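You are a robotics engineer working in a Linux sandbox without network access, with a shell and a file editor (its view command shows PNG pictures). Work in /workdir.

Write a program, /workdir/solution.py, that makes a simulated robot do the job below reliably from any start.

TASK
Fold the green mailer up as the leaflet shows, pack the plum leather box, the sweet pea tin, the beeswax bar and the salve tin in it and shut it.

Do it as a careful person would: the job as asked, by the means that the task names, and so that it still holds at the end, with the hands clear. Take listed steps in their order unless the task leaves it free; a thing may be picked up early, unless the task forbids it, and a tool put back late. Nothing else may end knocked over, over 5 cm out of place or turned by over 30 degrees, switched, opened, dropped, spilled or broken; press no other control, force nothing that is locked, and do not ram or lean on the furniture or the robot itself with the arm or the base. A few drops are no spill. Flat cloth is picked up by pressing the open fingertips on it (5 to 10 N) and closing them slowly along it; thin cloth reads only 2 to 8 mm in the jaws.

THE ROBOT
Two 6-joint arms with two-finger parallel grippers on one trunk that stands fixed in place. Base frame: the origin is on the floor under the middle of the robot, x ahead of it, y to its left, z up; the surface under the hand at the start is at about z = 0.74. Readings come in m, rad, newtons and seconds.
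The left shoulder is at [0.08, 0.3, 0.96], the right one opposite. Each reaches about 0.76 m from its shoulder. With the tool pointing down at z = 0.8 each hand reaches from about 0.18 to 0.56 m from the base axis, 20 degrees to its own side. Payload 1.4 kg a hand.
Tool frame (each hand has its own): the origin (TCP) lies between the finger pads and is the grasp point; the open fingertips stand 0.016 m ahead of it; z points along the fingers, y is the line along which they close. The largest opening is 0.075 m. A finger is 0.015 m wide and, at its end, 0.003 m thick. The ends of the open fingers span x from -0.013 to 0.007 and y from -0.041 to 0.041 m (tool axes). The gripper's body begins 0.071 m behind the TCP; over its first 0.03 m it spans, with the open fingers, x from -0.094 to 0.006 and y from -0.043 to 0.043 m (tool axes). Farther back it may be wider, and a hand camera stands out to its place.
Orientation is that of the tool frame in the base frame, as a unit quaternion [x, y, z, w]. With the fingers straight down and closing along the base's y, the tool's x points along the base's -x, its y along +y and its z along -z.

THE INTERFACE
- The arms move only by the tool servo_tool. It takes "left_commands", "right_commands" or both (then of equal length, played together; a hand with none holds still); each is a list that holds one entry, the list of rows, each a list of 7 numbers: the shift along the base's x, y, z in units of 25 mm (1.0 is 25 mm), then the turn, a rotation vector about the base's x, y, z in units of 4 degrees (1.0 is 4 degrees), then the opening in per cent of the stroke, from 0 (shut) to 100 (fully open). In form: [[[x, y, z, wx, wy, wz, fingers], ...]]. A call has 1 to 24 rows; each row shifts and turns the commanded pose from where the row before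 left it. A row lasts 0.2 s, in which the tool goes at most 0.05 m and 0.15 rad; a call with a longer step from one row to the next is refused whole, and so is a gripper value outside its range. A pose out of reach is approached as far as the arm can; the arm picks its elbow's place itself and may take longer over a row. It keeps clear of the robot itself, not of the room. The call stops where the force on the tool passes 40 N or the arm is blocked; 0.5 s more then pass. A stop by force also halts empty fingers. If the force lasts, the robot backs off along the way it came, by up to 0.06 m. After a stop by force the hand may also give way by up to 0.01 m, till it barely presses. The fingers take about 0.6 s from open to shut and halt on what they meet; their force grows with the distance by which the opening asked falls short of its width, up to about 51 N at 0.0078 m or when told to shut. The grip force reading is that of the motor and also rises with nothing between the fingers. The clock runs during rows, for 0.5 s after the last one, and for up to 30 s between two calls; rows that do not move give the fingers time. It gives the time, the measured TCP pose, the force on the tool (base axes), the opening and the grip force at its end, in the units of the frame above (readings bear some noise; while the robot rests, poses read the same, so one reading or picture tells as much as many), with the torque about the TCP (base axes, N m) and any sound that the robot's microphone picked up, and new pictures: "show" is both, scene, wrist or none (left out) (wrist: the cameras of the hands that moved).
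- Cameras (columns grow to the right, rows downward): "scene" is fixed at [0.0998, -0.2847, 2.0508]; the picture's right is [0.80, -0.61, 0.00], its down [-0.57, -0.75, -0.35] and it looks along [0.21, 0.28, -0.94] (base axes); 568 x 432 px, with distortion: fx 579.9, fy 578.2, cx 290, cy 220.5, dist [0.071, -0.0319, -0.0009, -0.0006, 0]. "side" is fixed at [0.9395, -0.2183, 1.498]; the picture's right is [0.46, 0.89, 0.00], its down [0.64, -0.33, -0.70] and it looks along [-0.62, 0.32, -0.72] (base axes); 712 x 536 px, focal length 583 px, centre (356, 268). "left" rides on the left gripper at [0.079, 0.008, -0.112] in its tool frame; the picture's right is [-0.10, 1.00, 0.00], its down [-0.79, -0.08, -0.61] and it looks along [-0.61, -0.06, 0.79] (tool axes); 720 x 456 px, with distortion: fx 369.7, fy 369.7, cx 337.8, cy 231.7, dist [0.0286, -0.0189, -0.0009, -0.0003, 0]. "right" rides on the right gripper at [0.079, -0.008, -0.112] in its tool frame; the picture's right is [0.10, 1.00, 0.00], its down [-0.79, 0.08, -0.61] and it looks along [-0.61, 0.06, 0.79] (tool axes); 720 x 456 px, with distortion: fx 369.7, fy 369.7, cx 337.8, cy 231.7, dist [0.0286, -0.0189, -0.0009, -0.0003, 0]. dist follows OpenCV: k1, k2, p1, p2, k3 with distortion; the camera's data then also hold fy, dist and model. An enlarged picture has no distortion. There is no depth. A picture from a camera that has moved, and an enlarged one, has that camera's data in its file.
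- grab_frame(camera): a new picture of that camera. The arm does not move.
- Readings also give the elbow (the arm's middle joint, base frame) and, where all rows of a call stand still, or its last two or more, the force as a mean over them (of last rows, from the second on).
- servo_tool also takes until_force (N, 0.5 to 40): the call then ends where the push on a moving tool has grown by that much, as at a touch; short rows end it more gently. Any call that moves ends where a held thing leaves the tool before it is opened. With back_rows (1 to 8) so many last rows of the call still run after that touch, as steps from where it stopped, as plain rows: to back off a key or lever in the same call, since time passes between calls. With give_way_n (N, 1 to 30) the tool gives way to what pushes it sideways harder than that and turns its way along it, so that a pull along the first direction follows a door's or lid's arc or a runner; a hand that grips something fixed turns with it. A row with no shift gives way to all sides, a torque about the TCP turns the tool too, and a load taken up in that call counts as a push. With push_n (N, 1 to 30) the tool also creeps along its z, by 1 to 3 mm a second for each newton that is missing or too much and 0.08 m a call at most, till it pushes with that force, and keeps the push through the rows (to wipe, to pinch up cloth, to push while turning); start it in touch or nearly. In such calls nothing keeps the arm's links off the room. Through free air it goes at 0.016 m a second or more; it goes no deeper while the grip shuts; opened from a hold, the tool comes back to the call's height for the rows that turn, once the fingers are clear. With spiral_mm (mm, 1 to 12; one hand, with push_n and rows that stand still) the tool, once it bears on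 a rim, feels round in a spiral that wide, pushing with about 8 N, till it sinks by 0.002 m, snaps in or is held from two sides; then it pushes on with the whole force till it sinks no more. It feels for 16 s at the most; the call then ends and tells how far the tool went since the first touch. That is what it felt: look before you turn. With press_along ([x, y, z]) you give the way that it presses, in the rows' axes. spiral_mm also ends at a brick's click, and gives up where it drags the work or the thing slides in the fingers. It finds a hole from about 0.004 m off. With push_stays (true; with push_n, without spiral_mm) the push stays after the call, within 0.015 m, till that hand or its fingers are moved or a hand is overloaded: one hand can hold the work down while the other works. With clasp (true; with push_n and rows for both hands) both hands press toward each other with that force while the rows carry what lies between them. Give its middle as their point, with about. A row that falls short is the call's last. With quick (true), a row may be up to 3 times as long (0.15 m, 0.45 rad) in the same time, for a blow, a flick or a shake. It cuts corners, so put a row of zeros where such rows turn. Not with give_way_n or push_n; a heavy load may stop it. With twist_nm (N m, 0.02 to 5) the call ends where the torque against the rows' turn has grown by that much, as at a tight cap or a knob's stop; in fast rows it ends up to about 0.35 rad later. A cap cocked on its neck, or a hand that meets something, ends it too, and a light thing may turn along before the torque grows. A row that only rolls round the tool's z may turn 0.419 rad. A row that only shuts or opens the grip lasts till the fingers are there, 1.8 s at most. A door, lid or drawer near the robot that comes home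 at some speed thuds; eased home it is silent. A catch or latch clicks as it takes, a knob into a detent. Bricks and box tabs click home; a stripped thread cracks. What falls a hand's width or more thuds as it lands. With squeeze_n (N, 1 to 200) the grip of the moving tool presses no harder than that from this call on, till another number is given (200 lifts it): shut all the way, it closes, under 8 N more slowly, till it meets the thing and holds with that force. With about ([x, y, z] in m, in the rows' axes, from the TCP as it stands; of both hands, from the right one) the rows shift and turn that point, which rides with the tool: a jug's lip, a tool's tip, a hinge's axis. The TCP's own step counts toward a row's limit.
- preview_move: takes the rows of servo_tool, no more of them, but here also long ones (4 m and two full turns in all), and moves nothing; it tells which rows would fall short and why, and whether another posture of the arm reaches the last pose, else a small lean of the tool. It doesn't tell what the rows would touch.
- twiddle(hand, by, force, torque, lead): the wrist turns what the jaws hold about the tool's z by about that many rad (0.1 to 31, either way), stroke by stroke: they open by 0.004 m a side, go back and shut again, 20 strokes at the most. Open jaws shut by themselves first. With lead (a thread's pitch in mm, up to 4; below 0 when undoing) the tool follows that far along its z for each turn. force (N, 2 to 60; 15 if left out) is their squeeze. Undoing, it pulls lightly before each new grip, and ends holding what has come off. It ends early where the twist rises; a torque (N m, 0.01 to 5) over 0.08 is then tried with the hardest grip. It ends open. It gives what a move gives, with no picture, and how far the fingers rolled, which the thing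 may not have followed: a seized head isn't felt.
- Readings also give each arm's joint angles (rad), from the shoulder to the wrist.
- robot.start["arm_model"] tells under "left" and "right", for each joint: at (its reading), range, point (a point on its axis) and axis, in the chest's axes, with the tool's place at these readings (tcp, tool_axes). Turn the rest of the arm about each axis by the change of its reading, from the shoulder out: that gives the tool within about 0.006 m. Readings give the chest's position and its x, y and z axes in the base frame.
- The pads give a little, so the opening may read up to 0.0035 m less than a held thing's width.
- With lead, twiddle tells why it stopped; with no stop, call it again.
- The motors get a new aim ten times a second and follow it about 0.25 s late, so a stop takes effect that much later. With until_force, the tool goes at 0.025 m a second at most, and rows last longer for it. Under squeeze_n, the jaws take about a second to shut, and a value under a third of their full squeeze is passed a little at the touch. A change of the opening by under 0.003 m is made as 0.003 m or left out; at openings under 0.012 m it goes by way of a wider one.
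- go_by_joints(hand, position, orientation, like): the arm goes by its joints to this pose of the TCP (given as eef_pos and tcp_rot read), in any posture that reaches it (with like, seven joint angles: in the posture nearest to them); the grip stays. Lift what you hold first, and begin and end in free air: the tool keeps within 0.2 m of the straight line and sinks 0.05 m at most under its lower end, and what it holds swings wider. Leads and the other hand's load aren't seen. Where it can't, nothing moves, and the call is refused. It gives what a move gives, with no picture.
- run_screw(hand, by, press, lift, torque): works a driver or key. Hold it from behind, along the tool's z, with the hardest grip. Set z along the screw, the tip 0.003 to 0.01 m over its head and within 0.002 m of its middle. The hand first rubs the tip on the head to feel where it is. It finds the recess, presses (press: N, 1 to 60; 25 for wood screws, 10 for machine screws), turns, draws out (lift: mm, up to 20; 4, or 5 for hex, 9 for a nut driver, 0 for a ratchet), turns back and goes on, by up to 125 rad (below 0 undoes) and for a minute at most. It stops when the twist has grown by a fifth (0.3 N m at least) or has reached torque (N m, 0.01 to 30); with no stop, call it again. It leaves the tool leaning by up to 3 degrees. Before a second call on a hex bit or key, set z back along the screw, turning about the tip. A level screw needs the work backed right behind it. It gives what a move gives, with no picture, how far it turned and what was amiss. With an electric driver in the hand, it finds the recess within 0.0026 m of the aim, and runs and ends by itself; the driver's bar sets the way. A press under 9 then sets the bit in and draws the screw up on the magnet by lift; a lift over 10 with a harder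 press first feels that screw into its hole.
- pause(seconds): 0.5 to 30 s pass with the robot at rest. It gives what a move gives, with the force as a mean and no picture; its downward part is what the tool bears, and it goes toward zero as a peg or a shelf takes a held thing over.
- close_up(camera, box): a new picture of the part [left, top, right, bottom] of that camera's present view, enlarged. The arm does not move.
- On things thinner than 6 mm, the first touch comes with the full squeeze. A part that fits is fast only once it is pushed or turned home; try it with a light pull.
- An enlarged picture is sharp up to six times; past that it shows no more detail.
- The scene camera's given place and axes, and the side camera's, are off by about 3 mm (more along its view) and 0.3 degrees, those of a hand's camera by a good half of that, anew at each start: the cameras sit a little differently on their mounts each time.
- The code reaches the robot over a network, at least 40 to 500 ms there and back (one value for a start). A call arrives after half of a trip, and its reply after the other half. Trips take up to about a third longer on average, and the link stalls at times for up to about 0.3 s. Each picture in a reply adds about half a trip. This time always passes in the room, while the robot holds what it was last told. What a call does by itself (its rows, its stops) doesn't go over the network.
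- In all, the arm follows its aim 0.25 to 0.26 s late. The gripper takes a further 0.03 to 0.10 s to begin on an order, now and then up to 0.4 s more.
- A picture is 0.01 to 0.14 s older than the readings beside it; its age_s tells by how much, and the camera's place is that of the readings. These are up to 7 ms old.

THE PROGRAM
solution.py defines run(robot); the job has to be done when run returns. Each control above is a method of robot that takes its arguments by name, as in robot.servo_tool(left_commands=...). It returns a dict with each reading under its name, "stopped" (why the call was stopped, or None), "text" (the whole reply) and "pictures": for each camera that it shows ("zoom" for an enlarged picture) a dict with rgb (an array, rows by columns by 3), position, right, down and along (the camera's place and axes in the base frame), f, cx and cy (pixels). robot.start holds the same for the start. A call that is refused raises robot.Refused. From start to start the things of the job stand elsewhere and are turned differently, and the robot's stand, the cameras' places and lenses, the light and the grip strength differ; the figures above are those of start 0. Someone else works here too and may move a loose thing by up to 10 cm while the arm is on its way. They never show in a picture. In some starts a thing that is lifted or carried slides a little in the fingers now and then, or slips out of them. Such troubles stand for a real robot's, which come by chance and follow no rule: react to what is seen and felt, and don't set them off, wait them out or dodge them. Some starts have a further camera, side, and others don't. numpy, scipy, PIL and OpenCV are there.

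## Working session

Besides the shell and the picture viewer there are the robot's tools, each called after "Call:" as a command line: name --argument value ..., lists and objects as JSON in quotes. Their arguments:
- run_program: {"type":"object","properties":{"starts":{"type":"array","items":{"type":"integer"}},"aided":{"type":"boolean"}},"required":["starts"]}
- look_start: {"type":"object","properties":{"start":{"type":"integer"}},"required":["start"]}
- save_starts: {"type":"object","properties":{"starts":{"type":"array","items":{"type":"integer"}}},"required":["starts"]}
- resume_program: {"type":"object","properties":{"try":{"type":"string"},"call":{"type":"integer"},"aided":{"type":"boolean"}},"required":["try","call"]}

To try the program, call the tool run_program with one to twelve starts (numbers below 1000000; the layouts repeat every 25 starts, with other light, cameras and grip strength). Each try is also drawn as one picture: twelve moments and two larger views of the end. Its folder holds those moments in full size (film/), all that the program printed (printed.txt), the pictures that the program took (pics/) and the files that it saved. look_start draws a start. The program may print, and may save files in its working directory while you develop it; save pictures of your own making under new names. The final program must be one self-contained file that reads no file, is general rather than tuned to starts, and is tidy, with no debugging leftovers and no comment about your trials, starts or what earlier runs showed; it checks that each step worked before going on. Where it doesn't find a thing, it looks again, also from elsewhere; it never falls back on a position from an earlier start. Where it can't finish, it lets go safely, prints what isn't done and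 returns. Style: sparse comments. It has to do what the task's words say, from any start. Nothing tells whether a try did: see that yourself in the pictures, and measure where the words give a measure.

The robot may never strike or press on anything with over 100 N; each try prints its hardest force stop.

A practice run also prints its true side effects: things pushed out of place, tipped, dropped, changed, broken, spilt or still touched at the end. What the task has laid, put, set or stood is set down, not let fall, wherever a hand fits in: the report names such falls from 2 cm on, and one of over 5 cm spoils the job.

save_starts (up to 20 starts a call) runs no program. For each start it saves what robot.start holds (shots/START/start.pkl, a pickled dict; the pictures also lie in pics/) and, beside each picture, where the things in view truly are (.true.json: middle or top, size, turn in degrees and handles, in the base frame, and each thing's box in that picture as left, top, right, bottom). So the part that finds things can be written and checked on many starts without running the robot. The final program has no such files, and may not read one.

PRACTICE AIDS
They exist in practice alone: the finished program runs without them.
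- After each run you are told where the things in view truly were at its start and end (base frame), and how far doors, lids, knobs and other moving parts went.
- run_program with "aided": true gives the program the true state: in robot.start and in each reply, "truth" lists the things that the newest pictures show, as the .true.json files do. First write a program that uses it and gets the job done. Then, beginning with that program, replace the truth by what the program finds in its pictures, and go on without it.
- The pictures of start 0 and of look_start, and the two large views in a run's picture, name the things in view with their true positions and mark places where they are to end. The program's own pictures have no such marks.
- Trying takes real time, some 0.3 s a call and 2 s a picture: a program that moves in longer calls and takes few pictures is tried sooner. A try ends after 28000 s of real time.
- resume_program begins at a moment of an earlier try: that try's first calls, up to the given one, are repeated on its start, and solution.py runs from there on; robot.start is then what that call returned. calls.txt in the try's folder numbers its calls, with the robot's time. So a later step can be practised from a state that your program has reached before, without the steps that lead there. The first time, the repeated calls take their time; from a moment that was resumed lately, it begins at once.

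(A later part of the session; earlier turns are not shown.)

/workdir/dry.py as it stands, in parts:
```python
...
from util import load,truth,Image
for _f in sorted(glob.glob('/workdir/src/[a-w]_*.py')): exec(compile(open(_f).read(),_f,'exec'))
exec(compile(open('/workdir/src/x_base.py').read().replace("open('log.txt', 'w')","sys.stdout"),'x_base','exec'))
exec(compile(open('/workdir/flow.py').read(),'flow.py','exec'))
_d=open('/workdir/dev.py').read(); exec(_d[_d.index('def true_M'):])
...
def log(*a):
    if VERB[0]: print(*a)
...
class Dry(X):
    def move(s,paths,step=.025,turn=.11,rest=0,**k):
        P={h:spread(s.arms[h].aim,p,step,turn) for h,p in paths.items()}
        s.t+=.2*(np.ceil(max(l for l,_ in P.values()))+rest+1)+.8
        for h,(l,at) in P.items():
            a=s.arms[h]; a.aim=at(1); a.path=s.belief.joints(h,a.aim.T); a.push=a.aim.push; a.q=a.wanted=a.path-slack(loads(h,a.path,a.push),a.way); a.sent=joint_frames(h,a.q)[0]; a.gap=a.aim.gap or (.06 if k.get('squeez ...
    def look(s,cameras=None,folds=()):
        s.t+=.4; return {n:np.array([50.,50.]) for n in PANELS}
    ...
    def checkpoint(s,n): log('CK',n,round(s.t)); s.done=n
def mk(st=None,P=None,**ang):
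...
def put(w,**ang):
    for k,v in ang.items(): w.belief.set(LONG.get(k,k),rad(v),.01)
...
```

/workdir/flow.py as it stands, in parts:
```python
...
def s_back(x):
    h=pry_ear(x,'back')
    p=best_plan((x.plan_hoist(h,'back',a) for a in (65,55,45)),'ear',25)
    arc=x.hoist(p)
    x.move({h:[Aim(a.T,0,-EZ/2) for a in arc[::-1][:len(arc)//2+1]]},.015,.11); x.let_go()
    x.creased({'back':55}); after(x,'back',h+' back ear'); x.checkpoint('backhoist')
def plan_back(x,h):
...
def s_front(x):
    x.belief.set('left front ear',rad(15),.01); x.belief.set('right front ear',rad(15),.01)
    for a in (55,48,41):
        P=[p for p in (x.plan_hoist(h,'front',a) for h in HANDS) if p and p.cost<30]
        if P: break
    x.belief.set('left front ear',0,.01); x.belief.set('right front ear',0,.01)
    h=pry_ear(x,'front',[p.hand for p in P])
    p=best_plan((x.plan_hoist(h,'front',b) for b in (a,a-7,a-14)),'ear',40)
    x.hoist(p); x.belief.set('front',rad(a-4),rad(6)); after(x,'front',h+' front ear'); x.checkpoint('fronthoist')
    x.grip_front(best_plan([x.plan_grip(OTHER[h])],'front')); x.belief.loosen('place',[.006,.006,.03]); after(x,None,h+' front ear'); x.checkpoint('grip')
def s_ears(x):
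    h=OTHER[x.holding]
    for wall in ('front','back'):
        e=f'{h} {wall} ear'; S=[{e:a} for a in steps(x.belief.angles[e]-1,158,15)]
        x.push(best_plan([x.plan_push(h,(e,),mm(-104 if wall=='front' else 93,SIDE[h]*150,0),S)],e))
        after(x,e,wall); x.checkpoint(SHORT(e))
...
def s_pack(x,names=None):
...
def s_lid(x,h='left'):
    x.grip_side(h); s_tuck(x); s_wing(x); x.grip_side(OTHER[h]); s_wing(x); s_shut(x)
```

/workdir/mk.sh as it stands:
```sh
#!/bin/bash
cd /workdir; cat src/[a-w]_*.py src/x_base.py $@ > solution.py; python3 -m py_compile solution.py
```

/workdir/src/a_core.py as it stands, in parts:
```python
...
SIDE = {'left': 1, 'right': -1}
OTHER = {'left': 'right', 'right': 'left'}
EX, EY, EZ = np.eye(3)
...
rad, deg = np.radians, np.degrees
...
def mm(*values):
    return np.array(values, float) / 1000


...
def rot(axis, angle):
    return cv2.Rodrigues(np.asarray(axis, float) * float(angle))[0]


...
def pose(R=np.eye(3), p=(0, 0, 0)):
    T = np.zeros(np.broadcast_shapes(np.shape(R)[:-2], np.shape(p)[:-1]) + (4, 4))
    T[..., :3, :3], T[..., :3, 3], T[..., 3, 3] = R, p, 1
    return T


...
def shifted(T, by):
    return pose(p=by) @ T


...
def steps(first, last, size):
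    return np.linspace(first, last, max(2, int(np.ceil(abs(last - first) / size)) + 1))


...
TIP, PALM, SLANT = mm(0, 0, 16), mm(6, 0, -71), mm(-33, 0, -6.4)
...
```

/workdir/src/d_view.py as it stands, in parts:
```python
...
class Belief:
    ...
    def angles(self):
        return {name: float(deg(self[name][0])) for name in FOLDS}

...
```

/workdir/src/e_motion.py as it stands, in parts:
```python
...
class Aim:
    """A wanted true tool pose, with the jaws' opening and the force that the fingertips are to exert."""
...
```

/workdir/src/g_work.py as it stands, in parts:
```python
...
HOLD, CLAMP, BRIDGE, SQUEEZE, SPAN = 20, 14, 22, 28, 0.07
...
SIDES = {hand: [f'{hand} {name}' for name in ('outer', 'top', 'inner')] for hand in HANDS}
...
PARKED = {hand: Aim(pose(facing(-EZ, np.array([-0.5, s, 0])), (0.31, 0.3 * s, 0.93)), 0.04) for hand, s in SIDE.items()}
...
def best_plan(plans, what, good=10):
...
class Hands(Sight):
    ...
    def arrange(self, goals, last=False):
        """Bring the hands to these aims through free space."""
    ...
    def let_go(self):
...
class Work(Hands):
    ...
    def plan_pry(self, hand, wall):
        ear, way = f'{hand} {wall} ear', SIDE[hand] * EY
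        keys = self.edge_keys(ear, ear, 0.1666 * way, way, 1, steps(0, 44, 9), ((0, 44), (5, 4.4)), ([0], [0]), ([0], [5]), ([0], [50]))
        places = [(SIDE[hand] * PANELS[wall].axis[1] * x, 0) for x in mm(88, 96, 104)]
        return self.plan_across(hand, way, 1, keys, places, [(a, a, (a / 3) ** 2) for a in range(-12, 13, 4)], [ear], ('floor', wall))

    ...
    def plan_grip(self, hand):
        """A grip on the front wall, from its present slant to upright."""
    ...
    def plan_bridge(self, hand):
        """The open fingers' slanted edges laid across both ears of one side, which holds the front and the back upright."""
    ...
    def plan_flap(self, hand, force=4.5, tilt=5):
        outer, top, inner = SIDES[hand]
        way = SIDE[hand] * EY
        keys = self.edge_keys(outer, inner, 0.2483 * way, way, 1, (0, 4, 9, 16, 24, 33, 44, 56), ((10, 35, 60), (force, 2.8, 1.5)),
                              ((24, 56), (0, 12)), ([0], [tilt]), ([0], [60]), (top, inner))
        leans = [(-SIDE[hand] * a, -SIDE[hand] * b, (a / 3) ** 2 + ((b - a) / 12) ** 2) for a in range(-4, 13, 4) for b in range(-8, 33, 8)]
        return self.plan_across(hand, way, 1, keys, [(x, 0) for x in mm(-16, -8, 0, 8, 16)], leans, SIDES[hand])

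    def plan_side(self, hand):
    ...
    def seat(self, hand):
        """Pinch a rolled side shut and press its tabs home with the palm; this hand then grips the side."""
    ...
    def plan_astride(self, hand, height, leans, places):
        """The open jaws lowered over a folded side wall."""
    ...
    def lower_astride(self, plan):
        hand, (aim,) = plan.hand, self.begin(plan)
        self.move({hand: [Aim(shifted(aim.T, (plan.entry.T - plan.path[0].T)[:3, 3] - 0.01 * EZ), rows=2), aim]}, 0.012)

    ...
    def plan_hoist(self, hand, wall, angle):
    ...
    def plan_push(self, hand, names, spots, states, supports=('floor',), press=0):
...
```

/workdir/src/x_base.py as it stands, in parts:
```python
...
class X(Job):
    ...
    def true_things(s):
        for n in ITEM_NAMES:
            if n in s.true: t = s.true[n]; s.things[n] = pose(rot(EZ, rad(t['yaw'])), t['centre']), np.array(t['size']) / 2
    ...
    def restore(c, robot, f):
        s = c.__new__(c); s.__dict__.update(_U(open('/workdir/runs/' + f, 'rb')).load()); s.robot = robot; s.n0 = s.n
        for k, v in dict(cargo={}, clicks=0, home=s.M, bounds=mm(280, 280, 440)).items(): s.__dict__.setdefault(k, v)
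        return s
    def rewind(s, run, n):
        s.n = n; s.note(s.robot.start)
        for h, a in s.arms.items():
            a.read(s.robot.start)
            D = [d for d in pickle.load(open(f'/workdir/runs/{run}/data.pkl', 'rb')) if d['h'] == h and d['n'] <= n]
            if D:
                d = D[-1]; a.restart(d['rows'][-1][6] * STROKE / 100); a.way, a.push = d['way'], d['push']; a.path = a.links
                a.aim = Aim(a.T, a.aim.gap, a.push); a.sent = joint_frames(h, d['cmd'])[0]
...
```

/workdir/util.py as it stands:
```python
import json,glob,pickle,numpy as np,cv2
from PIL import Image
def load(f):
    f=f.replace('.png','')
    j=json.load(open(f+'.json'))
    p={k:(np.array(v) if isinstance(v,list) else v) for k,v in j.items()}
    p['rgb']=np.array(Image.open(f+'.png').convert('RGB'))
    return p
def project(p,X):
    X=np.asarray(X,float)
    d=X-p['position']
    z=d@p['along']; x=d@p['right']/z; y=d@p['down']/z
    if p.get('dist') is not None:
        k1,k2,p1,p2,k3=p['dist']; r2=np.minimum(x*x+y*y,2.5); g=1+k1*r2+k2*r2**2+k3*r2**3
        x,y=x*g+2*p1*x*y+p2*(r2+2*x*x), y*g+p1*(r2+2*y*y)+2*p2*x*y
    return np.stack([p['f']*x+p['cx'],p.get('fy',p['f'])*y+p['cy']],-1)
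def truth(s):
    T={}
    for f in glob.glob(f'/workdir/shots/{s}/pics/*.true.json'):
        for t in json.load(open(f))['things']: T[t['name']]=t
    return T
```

View /workdir/pics/a.png

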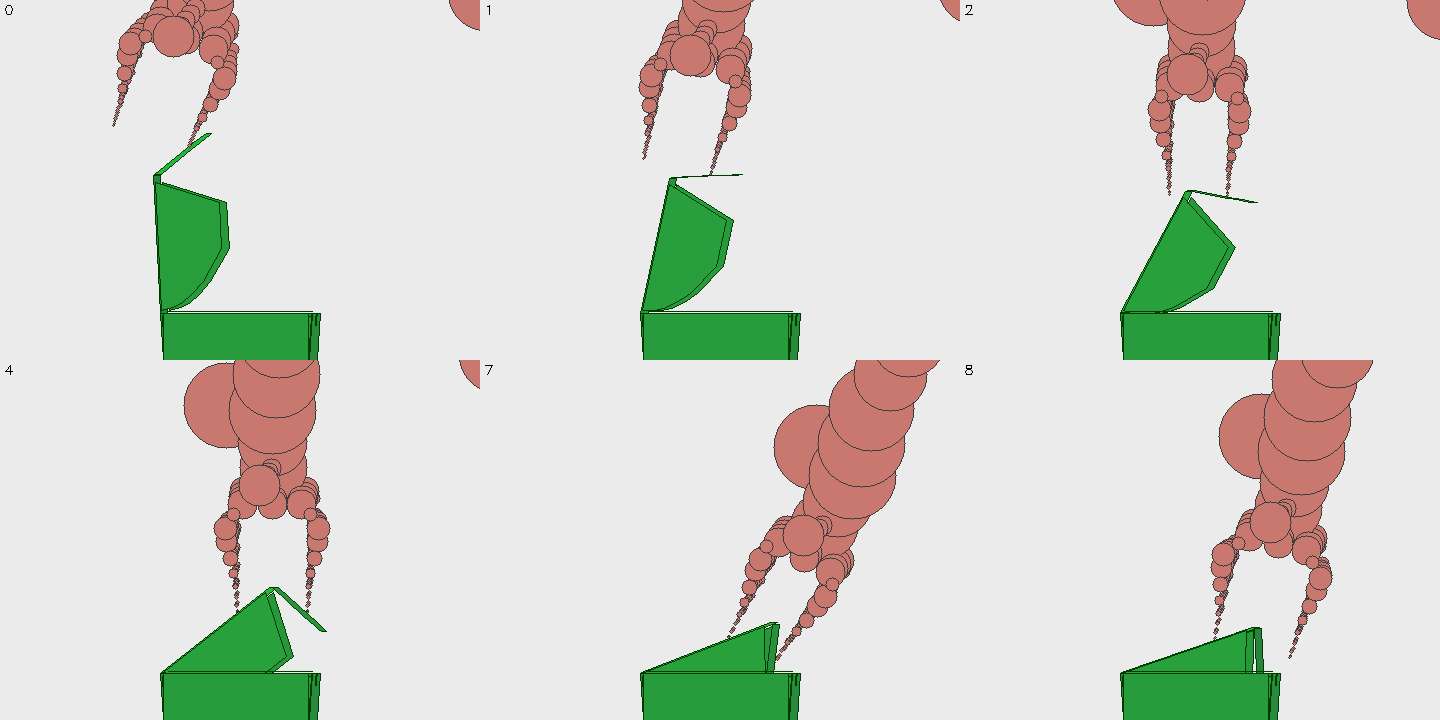

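```bash
cd /workdir; cat > exp.py <<'E'
@guard
def run(robot):
    x=X.restore(robot,'038_start22/ck_rightside.pkl'); h='right'
    for a in x.arms.values(): a.contact=TIP
    x.rewind('038_start22',320); x.holding=None; x.home=pose(rot(EZ,rad(1)),(.38,-.007,.74)); x.stepwise=False
    x.move({h:[Aim(shifted(x.arms[h].T,.07*EZ),.036)]},.015); x.true_things(); x.look()
    x.lower_astride(best_plan([x.plan_astride(h,21,(42,39,45),(12,4,20))],'side'))
    log('SEATED',x.seat(h)); x.let_go(); x.arrange(PARKED); x.look(); x.checkpoint('box')
    s_pack(x); x.checkpoint('packed')
    x.stepwise=True; s_lid(x,'right'); x.arrange(PARKED); x.look(); x.checkpoint('end')
E
./mk.sh flow.py exp.py
mkdir -p /tmp/f1; cp -r src flow.py dry.py dev.py util.py /tmp/f1/; sed -i 's#/workdir/src#/tmp/f1/src#g; s#/workdir/flow.py#/tmp/f1/flow.py#' /tmp/f1/dry.py
cat > /tmp/f1/feas.py <<'E'
from dry import *
def c(f):
    try:
        p=f(); return p
    except Failure: return None
def first(gen,good=25):
    try: return best_plan(gen,'',good)
    except Failure: return None
def plan_back(x,h,top):
    s=SIDE[h]; A=steps(x.belief.angles['back']-1,top,12); S=[{'back':a} for a in A]
    return x.plan_push(h,('back',h+' wing','lid','tuck'),[mm(np.interp(a,(85,118,124),(200,180,160)),s*np.interp(a,(50,90,131),(112,102,70)),0) for a in A],S,(OTHER[h]+' outer',OTHER[h]+' inner'))
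def sethold(w,h,aim):
    w.move({h:[aim]}); w.holding,w.firm=h,True
def ear(w,h,wall):
    e=f'{h} {wall} ear'; return w.plan_push(h,(e,),mm(-104 if wall=='front' else 93,SIDE[h]*150,0),[{e:a} for a in steps(w.belief.angles[e]-1,158,15)])
def one(P,B):
    A=OTHER[B]; w=mk(None,P); R={}; w.bounds=mm(100,100,900); w.home=shifted(w.M,.05*EX)
    def n(k,p): R[k]=p and round(p.cost); return p
    n('bpry',w.plan_pry(B,'back')); put(w,**{B+' back ear':16})
    n('bhoist',first(w.plan_hoist(B,'back',a) for a in (65,55))); put(w,back=24)
    n('fpry',w.plan_pry(B,'front')); put(w,**{B+' front ear':16})
    p=n('fhoist',first(w.plan_hoist(B,'front',a) for a in (55,48,41)))
    if p: sethold(w,B,Aim(p.path[-1].T,0.06))
    put(w,front=48); p=n('grip',w.plan_grip(A)); w.holding=None
    if not p: p=w.plan_grip(A)
    if p:
        w.move({B:[PARKED[B]]}); sethold(w,A,Aim(p.path[-1].T,0,-CLAMP*EZ)); put(w,front=87)
        n('back',first(plan_back(w,B,a) for a in (122,110))); put(w,back=62)
        n('Bfe',ear(w,B,'front')); put(w,**{B+' front ear':86}); n('Bbe',ear(w,B,'back')); put(w,**{B+' back ear':86})
        p=n('bridge',w.plan_bridge(B))
    else: put(w,**{B+' front ear':86,B+' back ear':86,'back':62,'front':87}); p=n('bridge',w.plan_bridge(B))
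    put(w,back=90,front=90)
    if p:
        sethold(w,B,Aim(p.path[-1].T,.066,-BRIDGE*EZ)); w.move({A:[PARKED[A]]})
        n('Afe',ear(w,A,'front')); put(w,**{A+' front ear':86}); n('Abe',ear(w,A,'back')); put(w,**{A+' back ear':86})
        n('Aflap',w.plan_flap(A)); put(w,**{A+' outer':22,A+' top':17}); p=n('Aside',w.plan_side(A))
        if p:
            put(w,**{k:90 for k in SIDES[A]}); sethold(w,A,Aim(shifted(p.path[-1].T,-.006*EZ),0,-CLAMP*EZ)); w.move({B:[PARKED[B]]})
            n('Bflap',w.plan_flap(B)); put(w,**{B+' outer':22,B+' top':17}); n('Bside',w.plan_side(B))
    return R
for x in eval(sys.argv[1]):
  for y in (0,.04,-.04,.08,-.08):
    for yaw in (0,-8,8,-16,16):
        t=time.time(); R=one((x,y,yaw),'right')
        print(x,y,yaw,' '.join(f'{k}:{"X" if v is None else v}' for k,v in R.items()),flush=True)
E
cd /tmp/f1; (OMP_NUM_THREADS=1 nohup python3 feas.py "(.40,.38,.36,.32)" > /workdir/feas_a.txt 2>&1 &); (OMP_NUM_THREADS=1 nohup python3 feas.py "(.42,.44,.34,.46)" > /workdir/feas_b.txt 2>&1 &); sleep 45; cat /workdir/feas_[ab].txt
```

```text
0.4 0 0 bpry:4 bhoist:0 fpry:7 fhoist:17 grip:0 back:42 Bfe:0 Bbe:0 bridge:16 Afe:0 Abe:0 Aflap:16 Aside:1 Bflap:16 Bside:1
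0.4 0 -8 bpry:4 bhoist:0 fpry:7 fhoist:6 grip:0 back:42 Bfe:0 Bbe:0 bridge:48 Afe:0 Abe:1 Aflap:16 Aside:1 Bflap:16 Bside:1
0.4 0 8 bpry:6 bhoist:0 fpry:7 fhoist:0 grip:0 back:X Bfe:0 Bbe:0 bridge:0 Afe:0 Abe:0 Aflap:16 Aside:1 Bflap:16 Bside:1
0.4 0 -16 bpry:4 bhoist:0 fpry:7 fhoist:0 grip:0 back:24 Bfe:0 Bbe:0 bridge:X
0.42 0 0 bpry:4 bhoist:0 fpry:7 fhoist:3 grip:0 back:X Bfe:0 Bbe:0 bridge:16 Afe:0 Abe:0 Aflap:16 Aside:1 Bflap:16 Bside:1
0.42 0 -8 bpry:4 bhoist:0 fpry:7 fhoist:4 grip:0 back:34 Bfe:0 Bbe:0 bridge:48 Afe:0 Abe:1 Aflap:16 Aside:1 Bflap:16 Bside:1
0.42 0 8 bpry:12 bhoist:0 fpry:7 fhoist:5 grip:0 back:X Bfe:0 Bbe:0 bridge:0 Afe:0 Abe:0 Aflap:16 Aside:1 Bflap:16 Bside:1
0.42 0 -16 bpry:4 bhoist:0 fpry:7 fhoist:0 grip:0 back:25 Bfe:0 Bbe:0 bridge:X
```

Call:
resume_program --try "038_start22" --call 320 --aided true

```text
start 22: the program ran to its end; ended at 833 s after 122 calls; force stops 0; side effects: gift box right side is still touched; gift box right inner is still touched; picture: runs/039_start22/film.png
truly, at the start (base frame, m): green mailer middle [0.38, -0.007, 0.741], turned -89.0 degrees; plum leather box middle [0.399, -0.413, 0.749], turned -32.0 degrees; green mailer inside top [0.384, -0.007, 0.743], turned -89.0 degrees; sweet pea tin middle [0.583, 0.227, 0.748], turned -30.0 degrees; beeswax bar middle [0.361, 0.309, 0.748], turned 30.0 degrees; salve tin middle [0.517, -0.389, 0.749], turned -178.0 degrees; green mailer left front ear middle [0.278, 0.126, 0.741], turned to -0.0 degrees (shut 90.0, open 0.0); green mailer right inner wall middle [0.385, -0.224, 0.741], turned to 0.0 degrees (shut 90.0, open 0.0); green mailer right wall top middle [0.384, -0.187, 0.741], turned to 0.0 degrees (shut 90.0,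 open 0.0); green mailer left outer wall middle [0.377, 0.135, 0.741], turned to 0.0 degrees (shut 90.0, open 0.0); green mailer right outer wall middle [0.383, -0.15, 0.741], turned to 0.0 degrees (shut 90.0, open 0.0); green mailer right front ear middle [0.284, -0.144, 0.741], turned to -0.0 degrees (shut 90.0, open 0.0); green mailer left wall top middle [0.376, 0.173, 0.741], turned to 0.0 degrees (shut 90.0, open 0.0); green mailer left inner wall middle [0.375, 0.21, 0.741], turned to 0.0 degrees (shut 90.0, open 0.0); green mailer front wall middle [0.28, -0.009, 0.741], turned to 0.0 degrees (shut 90.0, open 0.0); green mailer right back ear middle [0.482, -0.14, 0.741], turned to 0.0 degrees (shut 90.0, open 0.0)
truly, at the end (base frame, m): green mailer middle [0.391, -0.019, 0.741], turned -86.0 degrees; plum leather box middle [0.394, -0.085, 0.752], turned -2.0 degrees; green mailer inside top [0.395, -0.018, 0.743], turned -86.0 degrees; sweet pea tin middle [0.579, 0.282, 0.748], turned -33.0 degrees; beeswax bar middle [0.384, 0.065, 0.751], turned 4.0 degrees; salve tin middle [0.422, -0.01, 0.752], turned -86.0 degrees; green mailer left lid wing middle [0.435, 0.105, 0.875], turned to 24.4 degrees (shut 90.0, open 0.0); green mailer right front ear middle [0.361, -0.126, 0.775], turned to 89.9 degrees (shut 90.0, open 0.0); green mailer right wall top middle [0.398, -0.123, 0.809], turned to 90.7 degrees (shut 90.0, open 0.0); green mailer right inner wall middle [0.398, -0.12, 0.776], turned to 89.8 degrees (shut 90.0, open 0.0); green mailer right outer wall middle [0.398, -0.127, 0.776], turned to 90.3 degrees (shut 90.0, open 0.0); green mailer right back ear middle [0.434, -0.121, 0.774], turned to 89.9 degrees (shut 90.0, open 0.0); green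 mailer left wall top middle [0.385, 0.086, 0.81], turned to 89.4 degrees (shut 90.0, open 0.0); green mailer left back ear middle [0.42, 0.088, 0.774], turned to 89.6 degrees (shut 90.0, open 0.0); green mailer front wall middle [0.325, -0.023, 0.775], turned to 89.5 degrees (shut 90.0, open 0.0); green mailer right lid wing middle [0.462, -0.137, 0.876], turned to -0.5 degrees (shut 90.0, open 0.0)
truly, parts that move: green mailer left front ear turns from 90 (shut) to 0 (open) degrees: -0 at the start, -0 to 163.6 on the way, 89.6 at the end; green mailer right inner wall turns from 90 (shut) to 0 (open) degrees: 0 at the start, -0.2 to 106.8 on the way, 89.8 at the end; green mailer right wall top turns from 90 (shut) to 0 (open) degrees: 0 at the start, 0 to 98 on the way, 90.7 at the end; green mailer left outer wall turns from 90 (shut) to 0 (open) degrees: 0 at the start, 0 to 90.4 on the way, 89.6 at the end; green mailer right outer wall turns from 90 (shut) to 0 (open) degrees: 0 at the start, -1.7 to 90.3 on the way, 90.3 at the end; green mailer right front ear turns from 90 (shut) to 0 (open) degrees: -0 at the start, -0 to 151.9 on the way, 89.9 at the end; green mailer left wall top turns from 90 (shut) to 0 (open) degrees: 0 at the start, 0 to 91.7 on the way, 89.4 at the end; green mailer left inner wall turns from 90 (shut) to 0 (open) degrees: 0 at the start, -0.3 to 110.2 on the way, 89.9 at the end
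```

```bash
cd /workdir; ls runs/039_start22; cat runs/039_start22/log.txt | cut -c1-210
```

```text
calls.txt
ck_beeswax.pkl
ck_box.pkl
ck_leftwing.pkl
ck_packed.pkl
ck_plum.pkl
ck_salve.pkl
ck_sweet.pkl
ck_tuck.pkl
data.pkl
film
film.png
log.txt
pics
printed.txt
solution.py
322 554s r [3, -108, 100] e[2, 0, 2] F[-1, 0, -2] g36  
   LOOK [733, 554] 326 554s dM [-0.0, -0.3] 0.1  Lbe:90? Lfe:90(84) Linner:89(85) Louter:90 Ltop:91(102) Rbe:90(82) Rfe:90(85) Rinner:103(99) Router:90 Rtop:76(90) back:87? front:88 lid:1?
   astride right 23 (42, 4)
328 567s l [-110, 305, 173] e[-3, 1, -1] F[-4, 0, -1] g40 r [4, -105, 91] e[0, -1, -1] F[-4, -2, 0] g36  
   LOOK [80, 47] 329 567s dM [0.4, 0.2] -0.0  Lbe:90? Lfe:90(84) Linner:89(85) Louter:90 Ltop:91(102) Rbe:90(83) Rfe:90(86) Rinner:103(99) Router:90 Rtop:76(91) back:88 front:88
330 571s r [4, -107, 19] e[0, -2, -2] F[0, 0, 3] g36  
331 574s r [4, -106, 19] e[0, -2, -2] F[-1, -1, 3] g9  
   MID 332 574s dM [0.5, -0.8] -0.0  Lbe:90? Lfe:90?(84) Linner:89(85) Louter:90? Ltop:91?(102) Rbe:90(83) Rfe:90(86) Rinner:103(99) Router:90 Rtop:78(91) back:88 front:88
333 578s r [7, -106, 16] e[3, 0, 1] F[-3, 0, 24] g9  ['heard: click, click']
   MID 334 578s dM [-0.5, -0.9] -0.0  Lbe:90? Lfe:90?(84) Linner:89(85) Louter:90? Ltop:91?(102) Rbe:90(83) Rfe:90(86) Rinner:91(99) Router:90 Rtop:89(91) back:89 front:89(88)
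335 580s r [8, -105, 17] e[4, 1, 3] F[-5, 1, 20] g9  
SEATED True
336 582s r [5, -106, 15] e[1, 0, 1] F[-4, 0, 8] g9  
337 583s r [6, -105, 15] e[2, 1, 1] F[-1, 1, 4] g33  
338 586s r [7, -107, 93] e[3, -1, 4] F[1, -1, -2] g33  
339 589s r [-86, -294, 175] e[-1, 1, 1] F[-1, 0, -3] g40  
   LOOK [618, 523] 343 589s dM [-0.5, -0.0] -0.0  Lbe:90?(86) Lfe:90(81) Linner:89(84) Louter:90 Ltop:91(103) Rbe:90(87) Rfe:90(82) Rinner:90 Router:90 Rtop:90 back:89 front:89
CHECKPOINT box 343 t=589.1 03:58:28 cpu 14
   carry right plum leather box 10 (0, 0) 30 0 8 11
344 601s r [-21, -382, 58] e[1, 1, -1] F[1, 0, 3] g69  
346 604s r [-8, -390, 30] e[0, 1, -2] F[-3, 2, 1] g69  
347 605s r [4, -397, 5] e[-1, 2, -2] F[-2, 2, 1] g69  
348 609s r [5, -398, 6] e[1, 1, -1] F[-4, 1, 1] g44  
349 611s r [4, -398, 58] e[0, 1, 1] F[-1, 0, -2] g44  
350 616s r [-12, -59, 106] e[-1, -1, -3] F[-1, 2, 2] g44  
   LOOK [92, 64] 351 616s dM [-0.3, 0.4] -0.1  Lbe:90?(86) Lfe:90(81) Linner:89(84) Louter:90 Ltop:91(103) Rbe:90(87) Rfe:90(82) Rinner:90 Router:90 Rtop:90 back:89 front:89
352 619s r [-2, -63, 38] e[-2, -1, -3] F[-1, 0, 1] g44  
353 621s r [0, -62, 40] e[1, 0, -1] F[-1, -1, -3] g44  
354 623s r [4, -65, 15] e[0, -1, 0] F[-1, 0, 3] g44  
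355 626s r [-11, -57, 111] e[1, 1, 2] F[1, 0, -2] g52  
   LOOK [553, 448] 359 626s dM [-0.3, -0.5] -0.0  Lbe:90? Lfe:90?(80) Linner:89(84) Louter:90? Ltop:91?(104) Rbe:90(87) Rfe:90(82) Rinner:90 Router:90 Rtop:90 back:89 front:89
CHECKPOINT plum 359 t=626.4 04:00:47 cpu 19
      item plum leather box [ -2.2 -66.6  12. ] -6 0
   carry left beeswax bar 6 (0, 0) 30 0 4 2
360 637s l [-76, 312, 55] e[-4, 1, -3] F[2, -1, 1] g54 r [-89, -286, 176] e[0, -1, 2] F[3, 3, 1] g39  
362 640s l [-61, 320, 28] e[-3, 1, -2] F[-4, 0, 1] g54  
363 641s l [-59, 320, 29] e[-1, 1, -1] F[-1, 1, -3] g54  
364 643s l [-50, 327, 4] e[-4, 0, -2] F[-5, -1, 4] g54  
365 646s l [-48, 327, 4] e[-2, 1, -2] F[-2, -2, 2] g30  
366 648s l [-48, 327, 56] e[-2, 0, 0] F[0, -1, -4] g30  
367 653s l [-15, 68, 104] e[-3, 4, -3] F[-3, 5, 0] g30  
   LOOK [107, 94] 368 653s dM [0.2, -0.9] -0.0  Lbe:90 Lfe:90(80) Linner:89(84) Louter:90 Ltop:90(104) Rbe:90?(87) Rfe:90(82) Rinner:90 Router:90(91) Rtop:90 back:89 front:89
369 656s l [-5, 73, 33] e[-4, 5, -5] F[0, 0, 1] g30  
370 658s l [-4, 71, 35] e[-3, 3, -3] F[0, 0, -2] g30  
371 659s l [0, 68, 39] e[0, 0, 1] F[0, 2, -3] g30  
372 661s l [0, 72, 9] e[-3, 2, -3] F[0, 0, 3] g30  
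373 665s l [-13, 65, 107] e[-2, 0, 1] F[0, 0, -3] g38  
   LOOK [602, 536] 377 665s dM [-0.4, -0.4] 0.1  Lbe:90 Lfe:90(80) Linner:89(84) Louter:90 Ltop:91(103) Rbe:90?(87) Rfe:90?(83) Rinner:90(92) Router:90? Rtop:90?(93) back:89 front:89
CHECKPOINT beeswax 377 t=664.8 04:03:17 cpu 24
      item beeswax bar [-3.  71.5 11. ] 1 0
   carry right salve tin 3 (90, 0) 45 0 0 0
378 678s l [-100, 302, 169] e[4, -8, -5] F[4, 0, 1] g41 r [122, -355, 49] e[-2, -22, -1] F[-6, -1, 2] g72  
379 679s l [-106, 311, 172] e[-1, 1, -2] F[4, -1, 0] g41 r [124, -332, 49] e[-1, 1, -1] F[-7, -1, 0] g72  
381 682s r [126, -356, 25] e[0, 0, -3] F[-1, 0, 2] g72  
382 683s r [123, -358, 24] e[-4, -1, -4] F[6, 2, -2] g72  
383 684s r [130, -356, 29] e[4, 0, 1] F[-1, 0, -3] g72  
384 687s r [128, -375, 7] e[0, 1, -1] F[1, 1, 3] g72  
385 690s r [126, -376, 5] e[-1, 0, -3] F[-2, 0, 3] g47  
386 692s r [130, -376, 62] e[2, 0, 3] F[3, 1, -2] g47  
387 700s r [14, 5, 104] e[0, -1, -2] F[-4, -4, 1] g47  
   LOOK [96, 81] 388 700s dM [-0.0, -0.2] 0.1  Lbe:90 Lfe:90(80) Linner:89(84) Louter:90 Ltop:91(104) Rbe:90(87) Rfe:90?(83) Rinner:90(92) Router:90 Rtop:90(93) back:89 front:89
389 703s r [26, 3, 34] e[-3, -3, -3] F[-1, 1, 1] g47  
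390 705s r [27, 4, 34] e[-2, -2, -3] F[-4, -3, 1] g47  
391 706s r [30, 6, 38] e[1, 0, 0] F[-1, 0, -4] g47  
392 708s r [36, 5, 14] e[1, -1, 2] F[-4, -3, 6] g47  
393 712s r [16, 7, 109] e[2, 1, 3] F[0, -1, -2] g56  
   LOOK [513, 437] 397 712s dM [-0.2, -0.4] 0.1  Lbe:90 Lfe:90?(80) Linner:89(84) Louter:90(91) Ltop:91(103) Rbe:90(87) Rfe:90?(83) Rinner:90(93) Router:90 Rtop:90(94) back:89 front:89
CHECKPOINT salve 397 t=711.8 04:06:16 cpu 32
      item salve tin [30.6  5.7 12. ] -90 0
   carry left sweet pea tin 4 (90, 8) 25 3 0 0
398 727s l [165, 259, 94] e[1, 33, 35] F[-3, 2, 1] g75 r [-58, -257, 152] e[23, 33, -22] F[-1, 1, -2] g40  
399 730s l [167, 225, 59] e[4, -1, -1] F[-1, 1, 1] g75 r [-82, -291, 177] e[0, -1, 3] F[0, 0, -2] g40  
401 732s l [164, 240, 27] e[-3, 2, -4] F[-1, 0, 2] g75  
402 733s l [167, 239, 28] e[0, 0, -3] F[-9, 4, 0] g75  
403 735s l [168, 250, 2] e[-4, 1, -4] F[-4, 0, 4] g75  
404 741s l [171, 251, 2] e[0, 1, -3] F[-2, 0, 4] g0  
405 744s l [171, 251, 52] e[-1, 1, -4] F[0, 0, -2] g0  
406 750s l [-47, 0, 119] e[-11, -6, 15] F[-5, 4, 0] g0  
407 751s l [-34, 8, 104] e[1, 2, 1] F[-4, 3, 1] g0  
   LOOK [169, 149] 408 751s dM [0.9, -0.8] 0.1  Lbe:90 Lfe:90(80) Linner:89(84) Louter:90 Ltop:91(103) Rbe:90(87) Rfe:90(83) Rinner:90(93) Router:90 Rtop:90(95) back:89 front:89
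409 755s l [-28, 9, 33] e[-2, 3, -2] F[-2, 0, 3] g0  
410 756s l [-27, 7, 34] e[0, 1, -1] F[2, -5, 0] g0  
411 759s l [-27, 10, 4] e[-4, 4, -4] F[0, 0, 4] g0  
412 762s l [-37, 7, 104] e[-1, 1, 0] F[1, 1, -2] g68  
   LOOK [727, 604] 416 762s dM [-0.5, -0.1] -0.3  Lbe:90(82) Lfe:90(80) Linner:90(84) Louter:90 Ltop:90(104) Rbe:90?(87) Rfe:90(84) Rinner:90(92) Router:90 Rtop:90(94) back:89 front:89
CHECKPOINT sweet 416 t=762.0 04:09:02 cpu 41
      item sweet pea tin [164.3 308.1   8. ] -31 0
CHECKPOINT packed 416 t=762.0 04:09:02 cpu 41
   astride right 2 (34, -12)
417 774s l [-106, 318, 174] e[-1, 0, -1] F[4, -1, 1] g40 r [-14, -105, 90] e[-2, -1, -2] F[2, 0, 2] g36  
   LOOK [82, 60] 418 774s dM [-0.3, 0.4] -0.4  Lbe:90?(82) Lfe:90?(80) Linner:90?(84) Louter:90?(91) Ltop:90?(104) Rbe:90(87) Rfe:90(84) Rinner:90(92) Router:90 Rtop:90(94) back:89 front:89
419 778s r [-14, -105, 40] e[-2, -1, -2] F[0, 0, 2] g36  
420 780s r [-15, -105, 39] e[-2, 0, -3] F[1, 0, 2] g9  
421 782s r [-11, -104, 42] e[1, 1, 0] F[2, -1, 13] g9  
   tuck left 71 (65, 1, 34, 66)
   tuck left 0 (50, 1, 24, 66)
422 788s l [67, 112, 259] e[1, 0, -2] F[-7, -1, -2] g44  
   LOOK [131, 92] 423 788s dM [-1.7, 0.0] -0.3  Lbe:90?(82) Lfe:90?(80) Linner:90(84) Louter:90? Ltop:90?(104) Rbe:90(87) Rfe:90(84) Rinner:90 Router:90 Rtop:90(94) back:89 front:89(88)
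424 791s l [65, 66, 218] e[-1, 0, -4] F[1, 0, 2] g44  
425 794s l [65, 66, 218] e[-1, 0, -4] F[0, 1, 2] g2  
426 798s l [71, 65, 197] e[-4, -1, 2] F[-4, 2, 4] g2  
   MID 427 798s dM [0.3, 0.1] -0.3  Lbe:90?(82) Lfe:90?(80) Linner:90?(84) Louter:90? Ltop:90?(104) Rbe:90(87) Rfe:90(84) Rinner:90 Router:90 Rtop:90(94) back:89? front:89(88) lid:-6(-0) tuck:97(-0)
428 803s l [25, 113, 238] e[0, 1, -2] F[4, -1, -1] g30  
   LOOK [729, 595] 432 803s dM [0.0, 0.5] 0.4  Lbe:90?(88) Lfe:90?(85) Linner:90?(82) Louter:90? Ltop:90?(106) Rbe:90(87) Rfe:90(86) Rinner:90 Router:90 Rtop:90(94) back:89 front:89 lid:-6?(0) tuck:51
CHECKPOINT tuck 432 t=803.4 04:13:21 cpu 50
433 820s l [90, 141, 108] e[-2, 0, -3] F[0, 1, 1] g0  
   LOOK [102, 84] 434 820s dM [0.7, 0.5] 0.2  Lbe:90(88) Lfe:90?(85) Linner:90?(81) Louter:90? Ltop:90(106) Rbe:90(87) Rfe:90(86) Rinner:90 Router:90 Rtop:90(94) back:89? front:89 lid:-6?(0) tuck:51?
435 823s l [72, 134, 111] e[0, 1, 0] F[8, 1, -1] g0  
436 826s l [78, 72, 118] e[18, 10, 5] F[5, 5, 0] g0  
   MID 437 826s dM [0.8, -3.5] -0.8  Lbe:90(88) Lfe:90?(85) Linner:90?(81) Louter:90 Ltop:89(106) Lwing:39(-0) Rbe:90(87) Rfe:90(86) Rinner:90 Router:90 Rtop:91(94) back:89? front:90 lid:-1 tuck:51?
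      force left [ 0.7 -3.9 -2.5] ff [ 3.6 -1.  -0.5]
438 830s l [31, 130, 126] e[0, 1, 2] F[-2, -1, -1] g0  ['the right forearm leant on something, up to 5 N']
   LOOK [586, 478] 442 830s dM [-0.7, -0.5] 0.4  Lbe:90(84) Lfe:90?(86) Linner:90?(80) Louter:90? Ltop:89(107) Lwing:24 Rbe:90(87) Rfe:90(86) Rinner:90 Router:90 Rtop:91(93) back:89?(92) front:90 lid:-1?(1) tuc
CHECKPOINT leftwing 442 t=830.2 04:16:56 cpu 61
   astride left 113 (42, 0)
Traceback (most recent call last):
  File "solution.py", line 1907, in run
    try: f(robot)
         ~^^^^^^^
  File "solution.py", line 2005, in run
    x.stepwise=True; s_lid(x,'right'); x.arrange(PARKED); x.look(); x.checkpoint('end')
                     ~~~~~^^^^^^^^^^^
  File "solution.py", line 1995, in s_lid
    x.grip_side(h); s_tuck(x); s_wing(x); x.grip_side(OTHER[h]); s_wing(x); s_shut(x)
                                          ~~~~~~~~~~~^^^^^^^^^^
  File "solution.py", line 1476, in grip_side
    self.lower_astride(best_plan([self.plan_astride(hand, 42, (42, 34, 50, 26), (-12, -24, 0))], 'side wall'))
                       ~~~~~~~~~^^^^^^^^^^^^^^^^^^^^^^^^^^^^^^^^^^^^^^^^^^^^^^^^^^^^^^^^^^^^^^^^^^^^^^^^^^^^^
  File "solution.py", line 1095, in best_plan
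    raise Failure(f'no hand can get at the {what}')
<run_path>.Failure: no hand can get at the side wall

END 04:16:56 cpu 61
```

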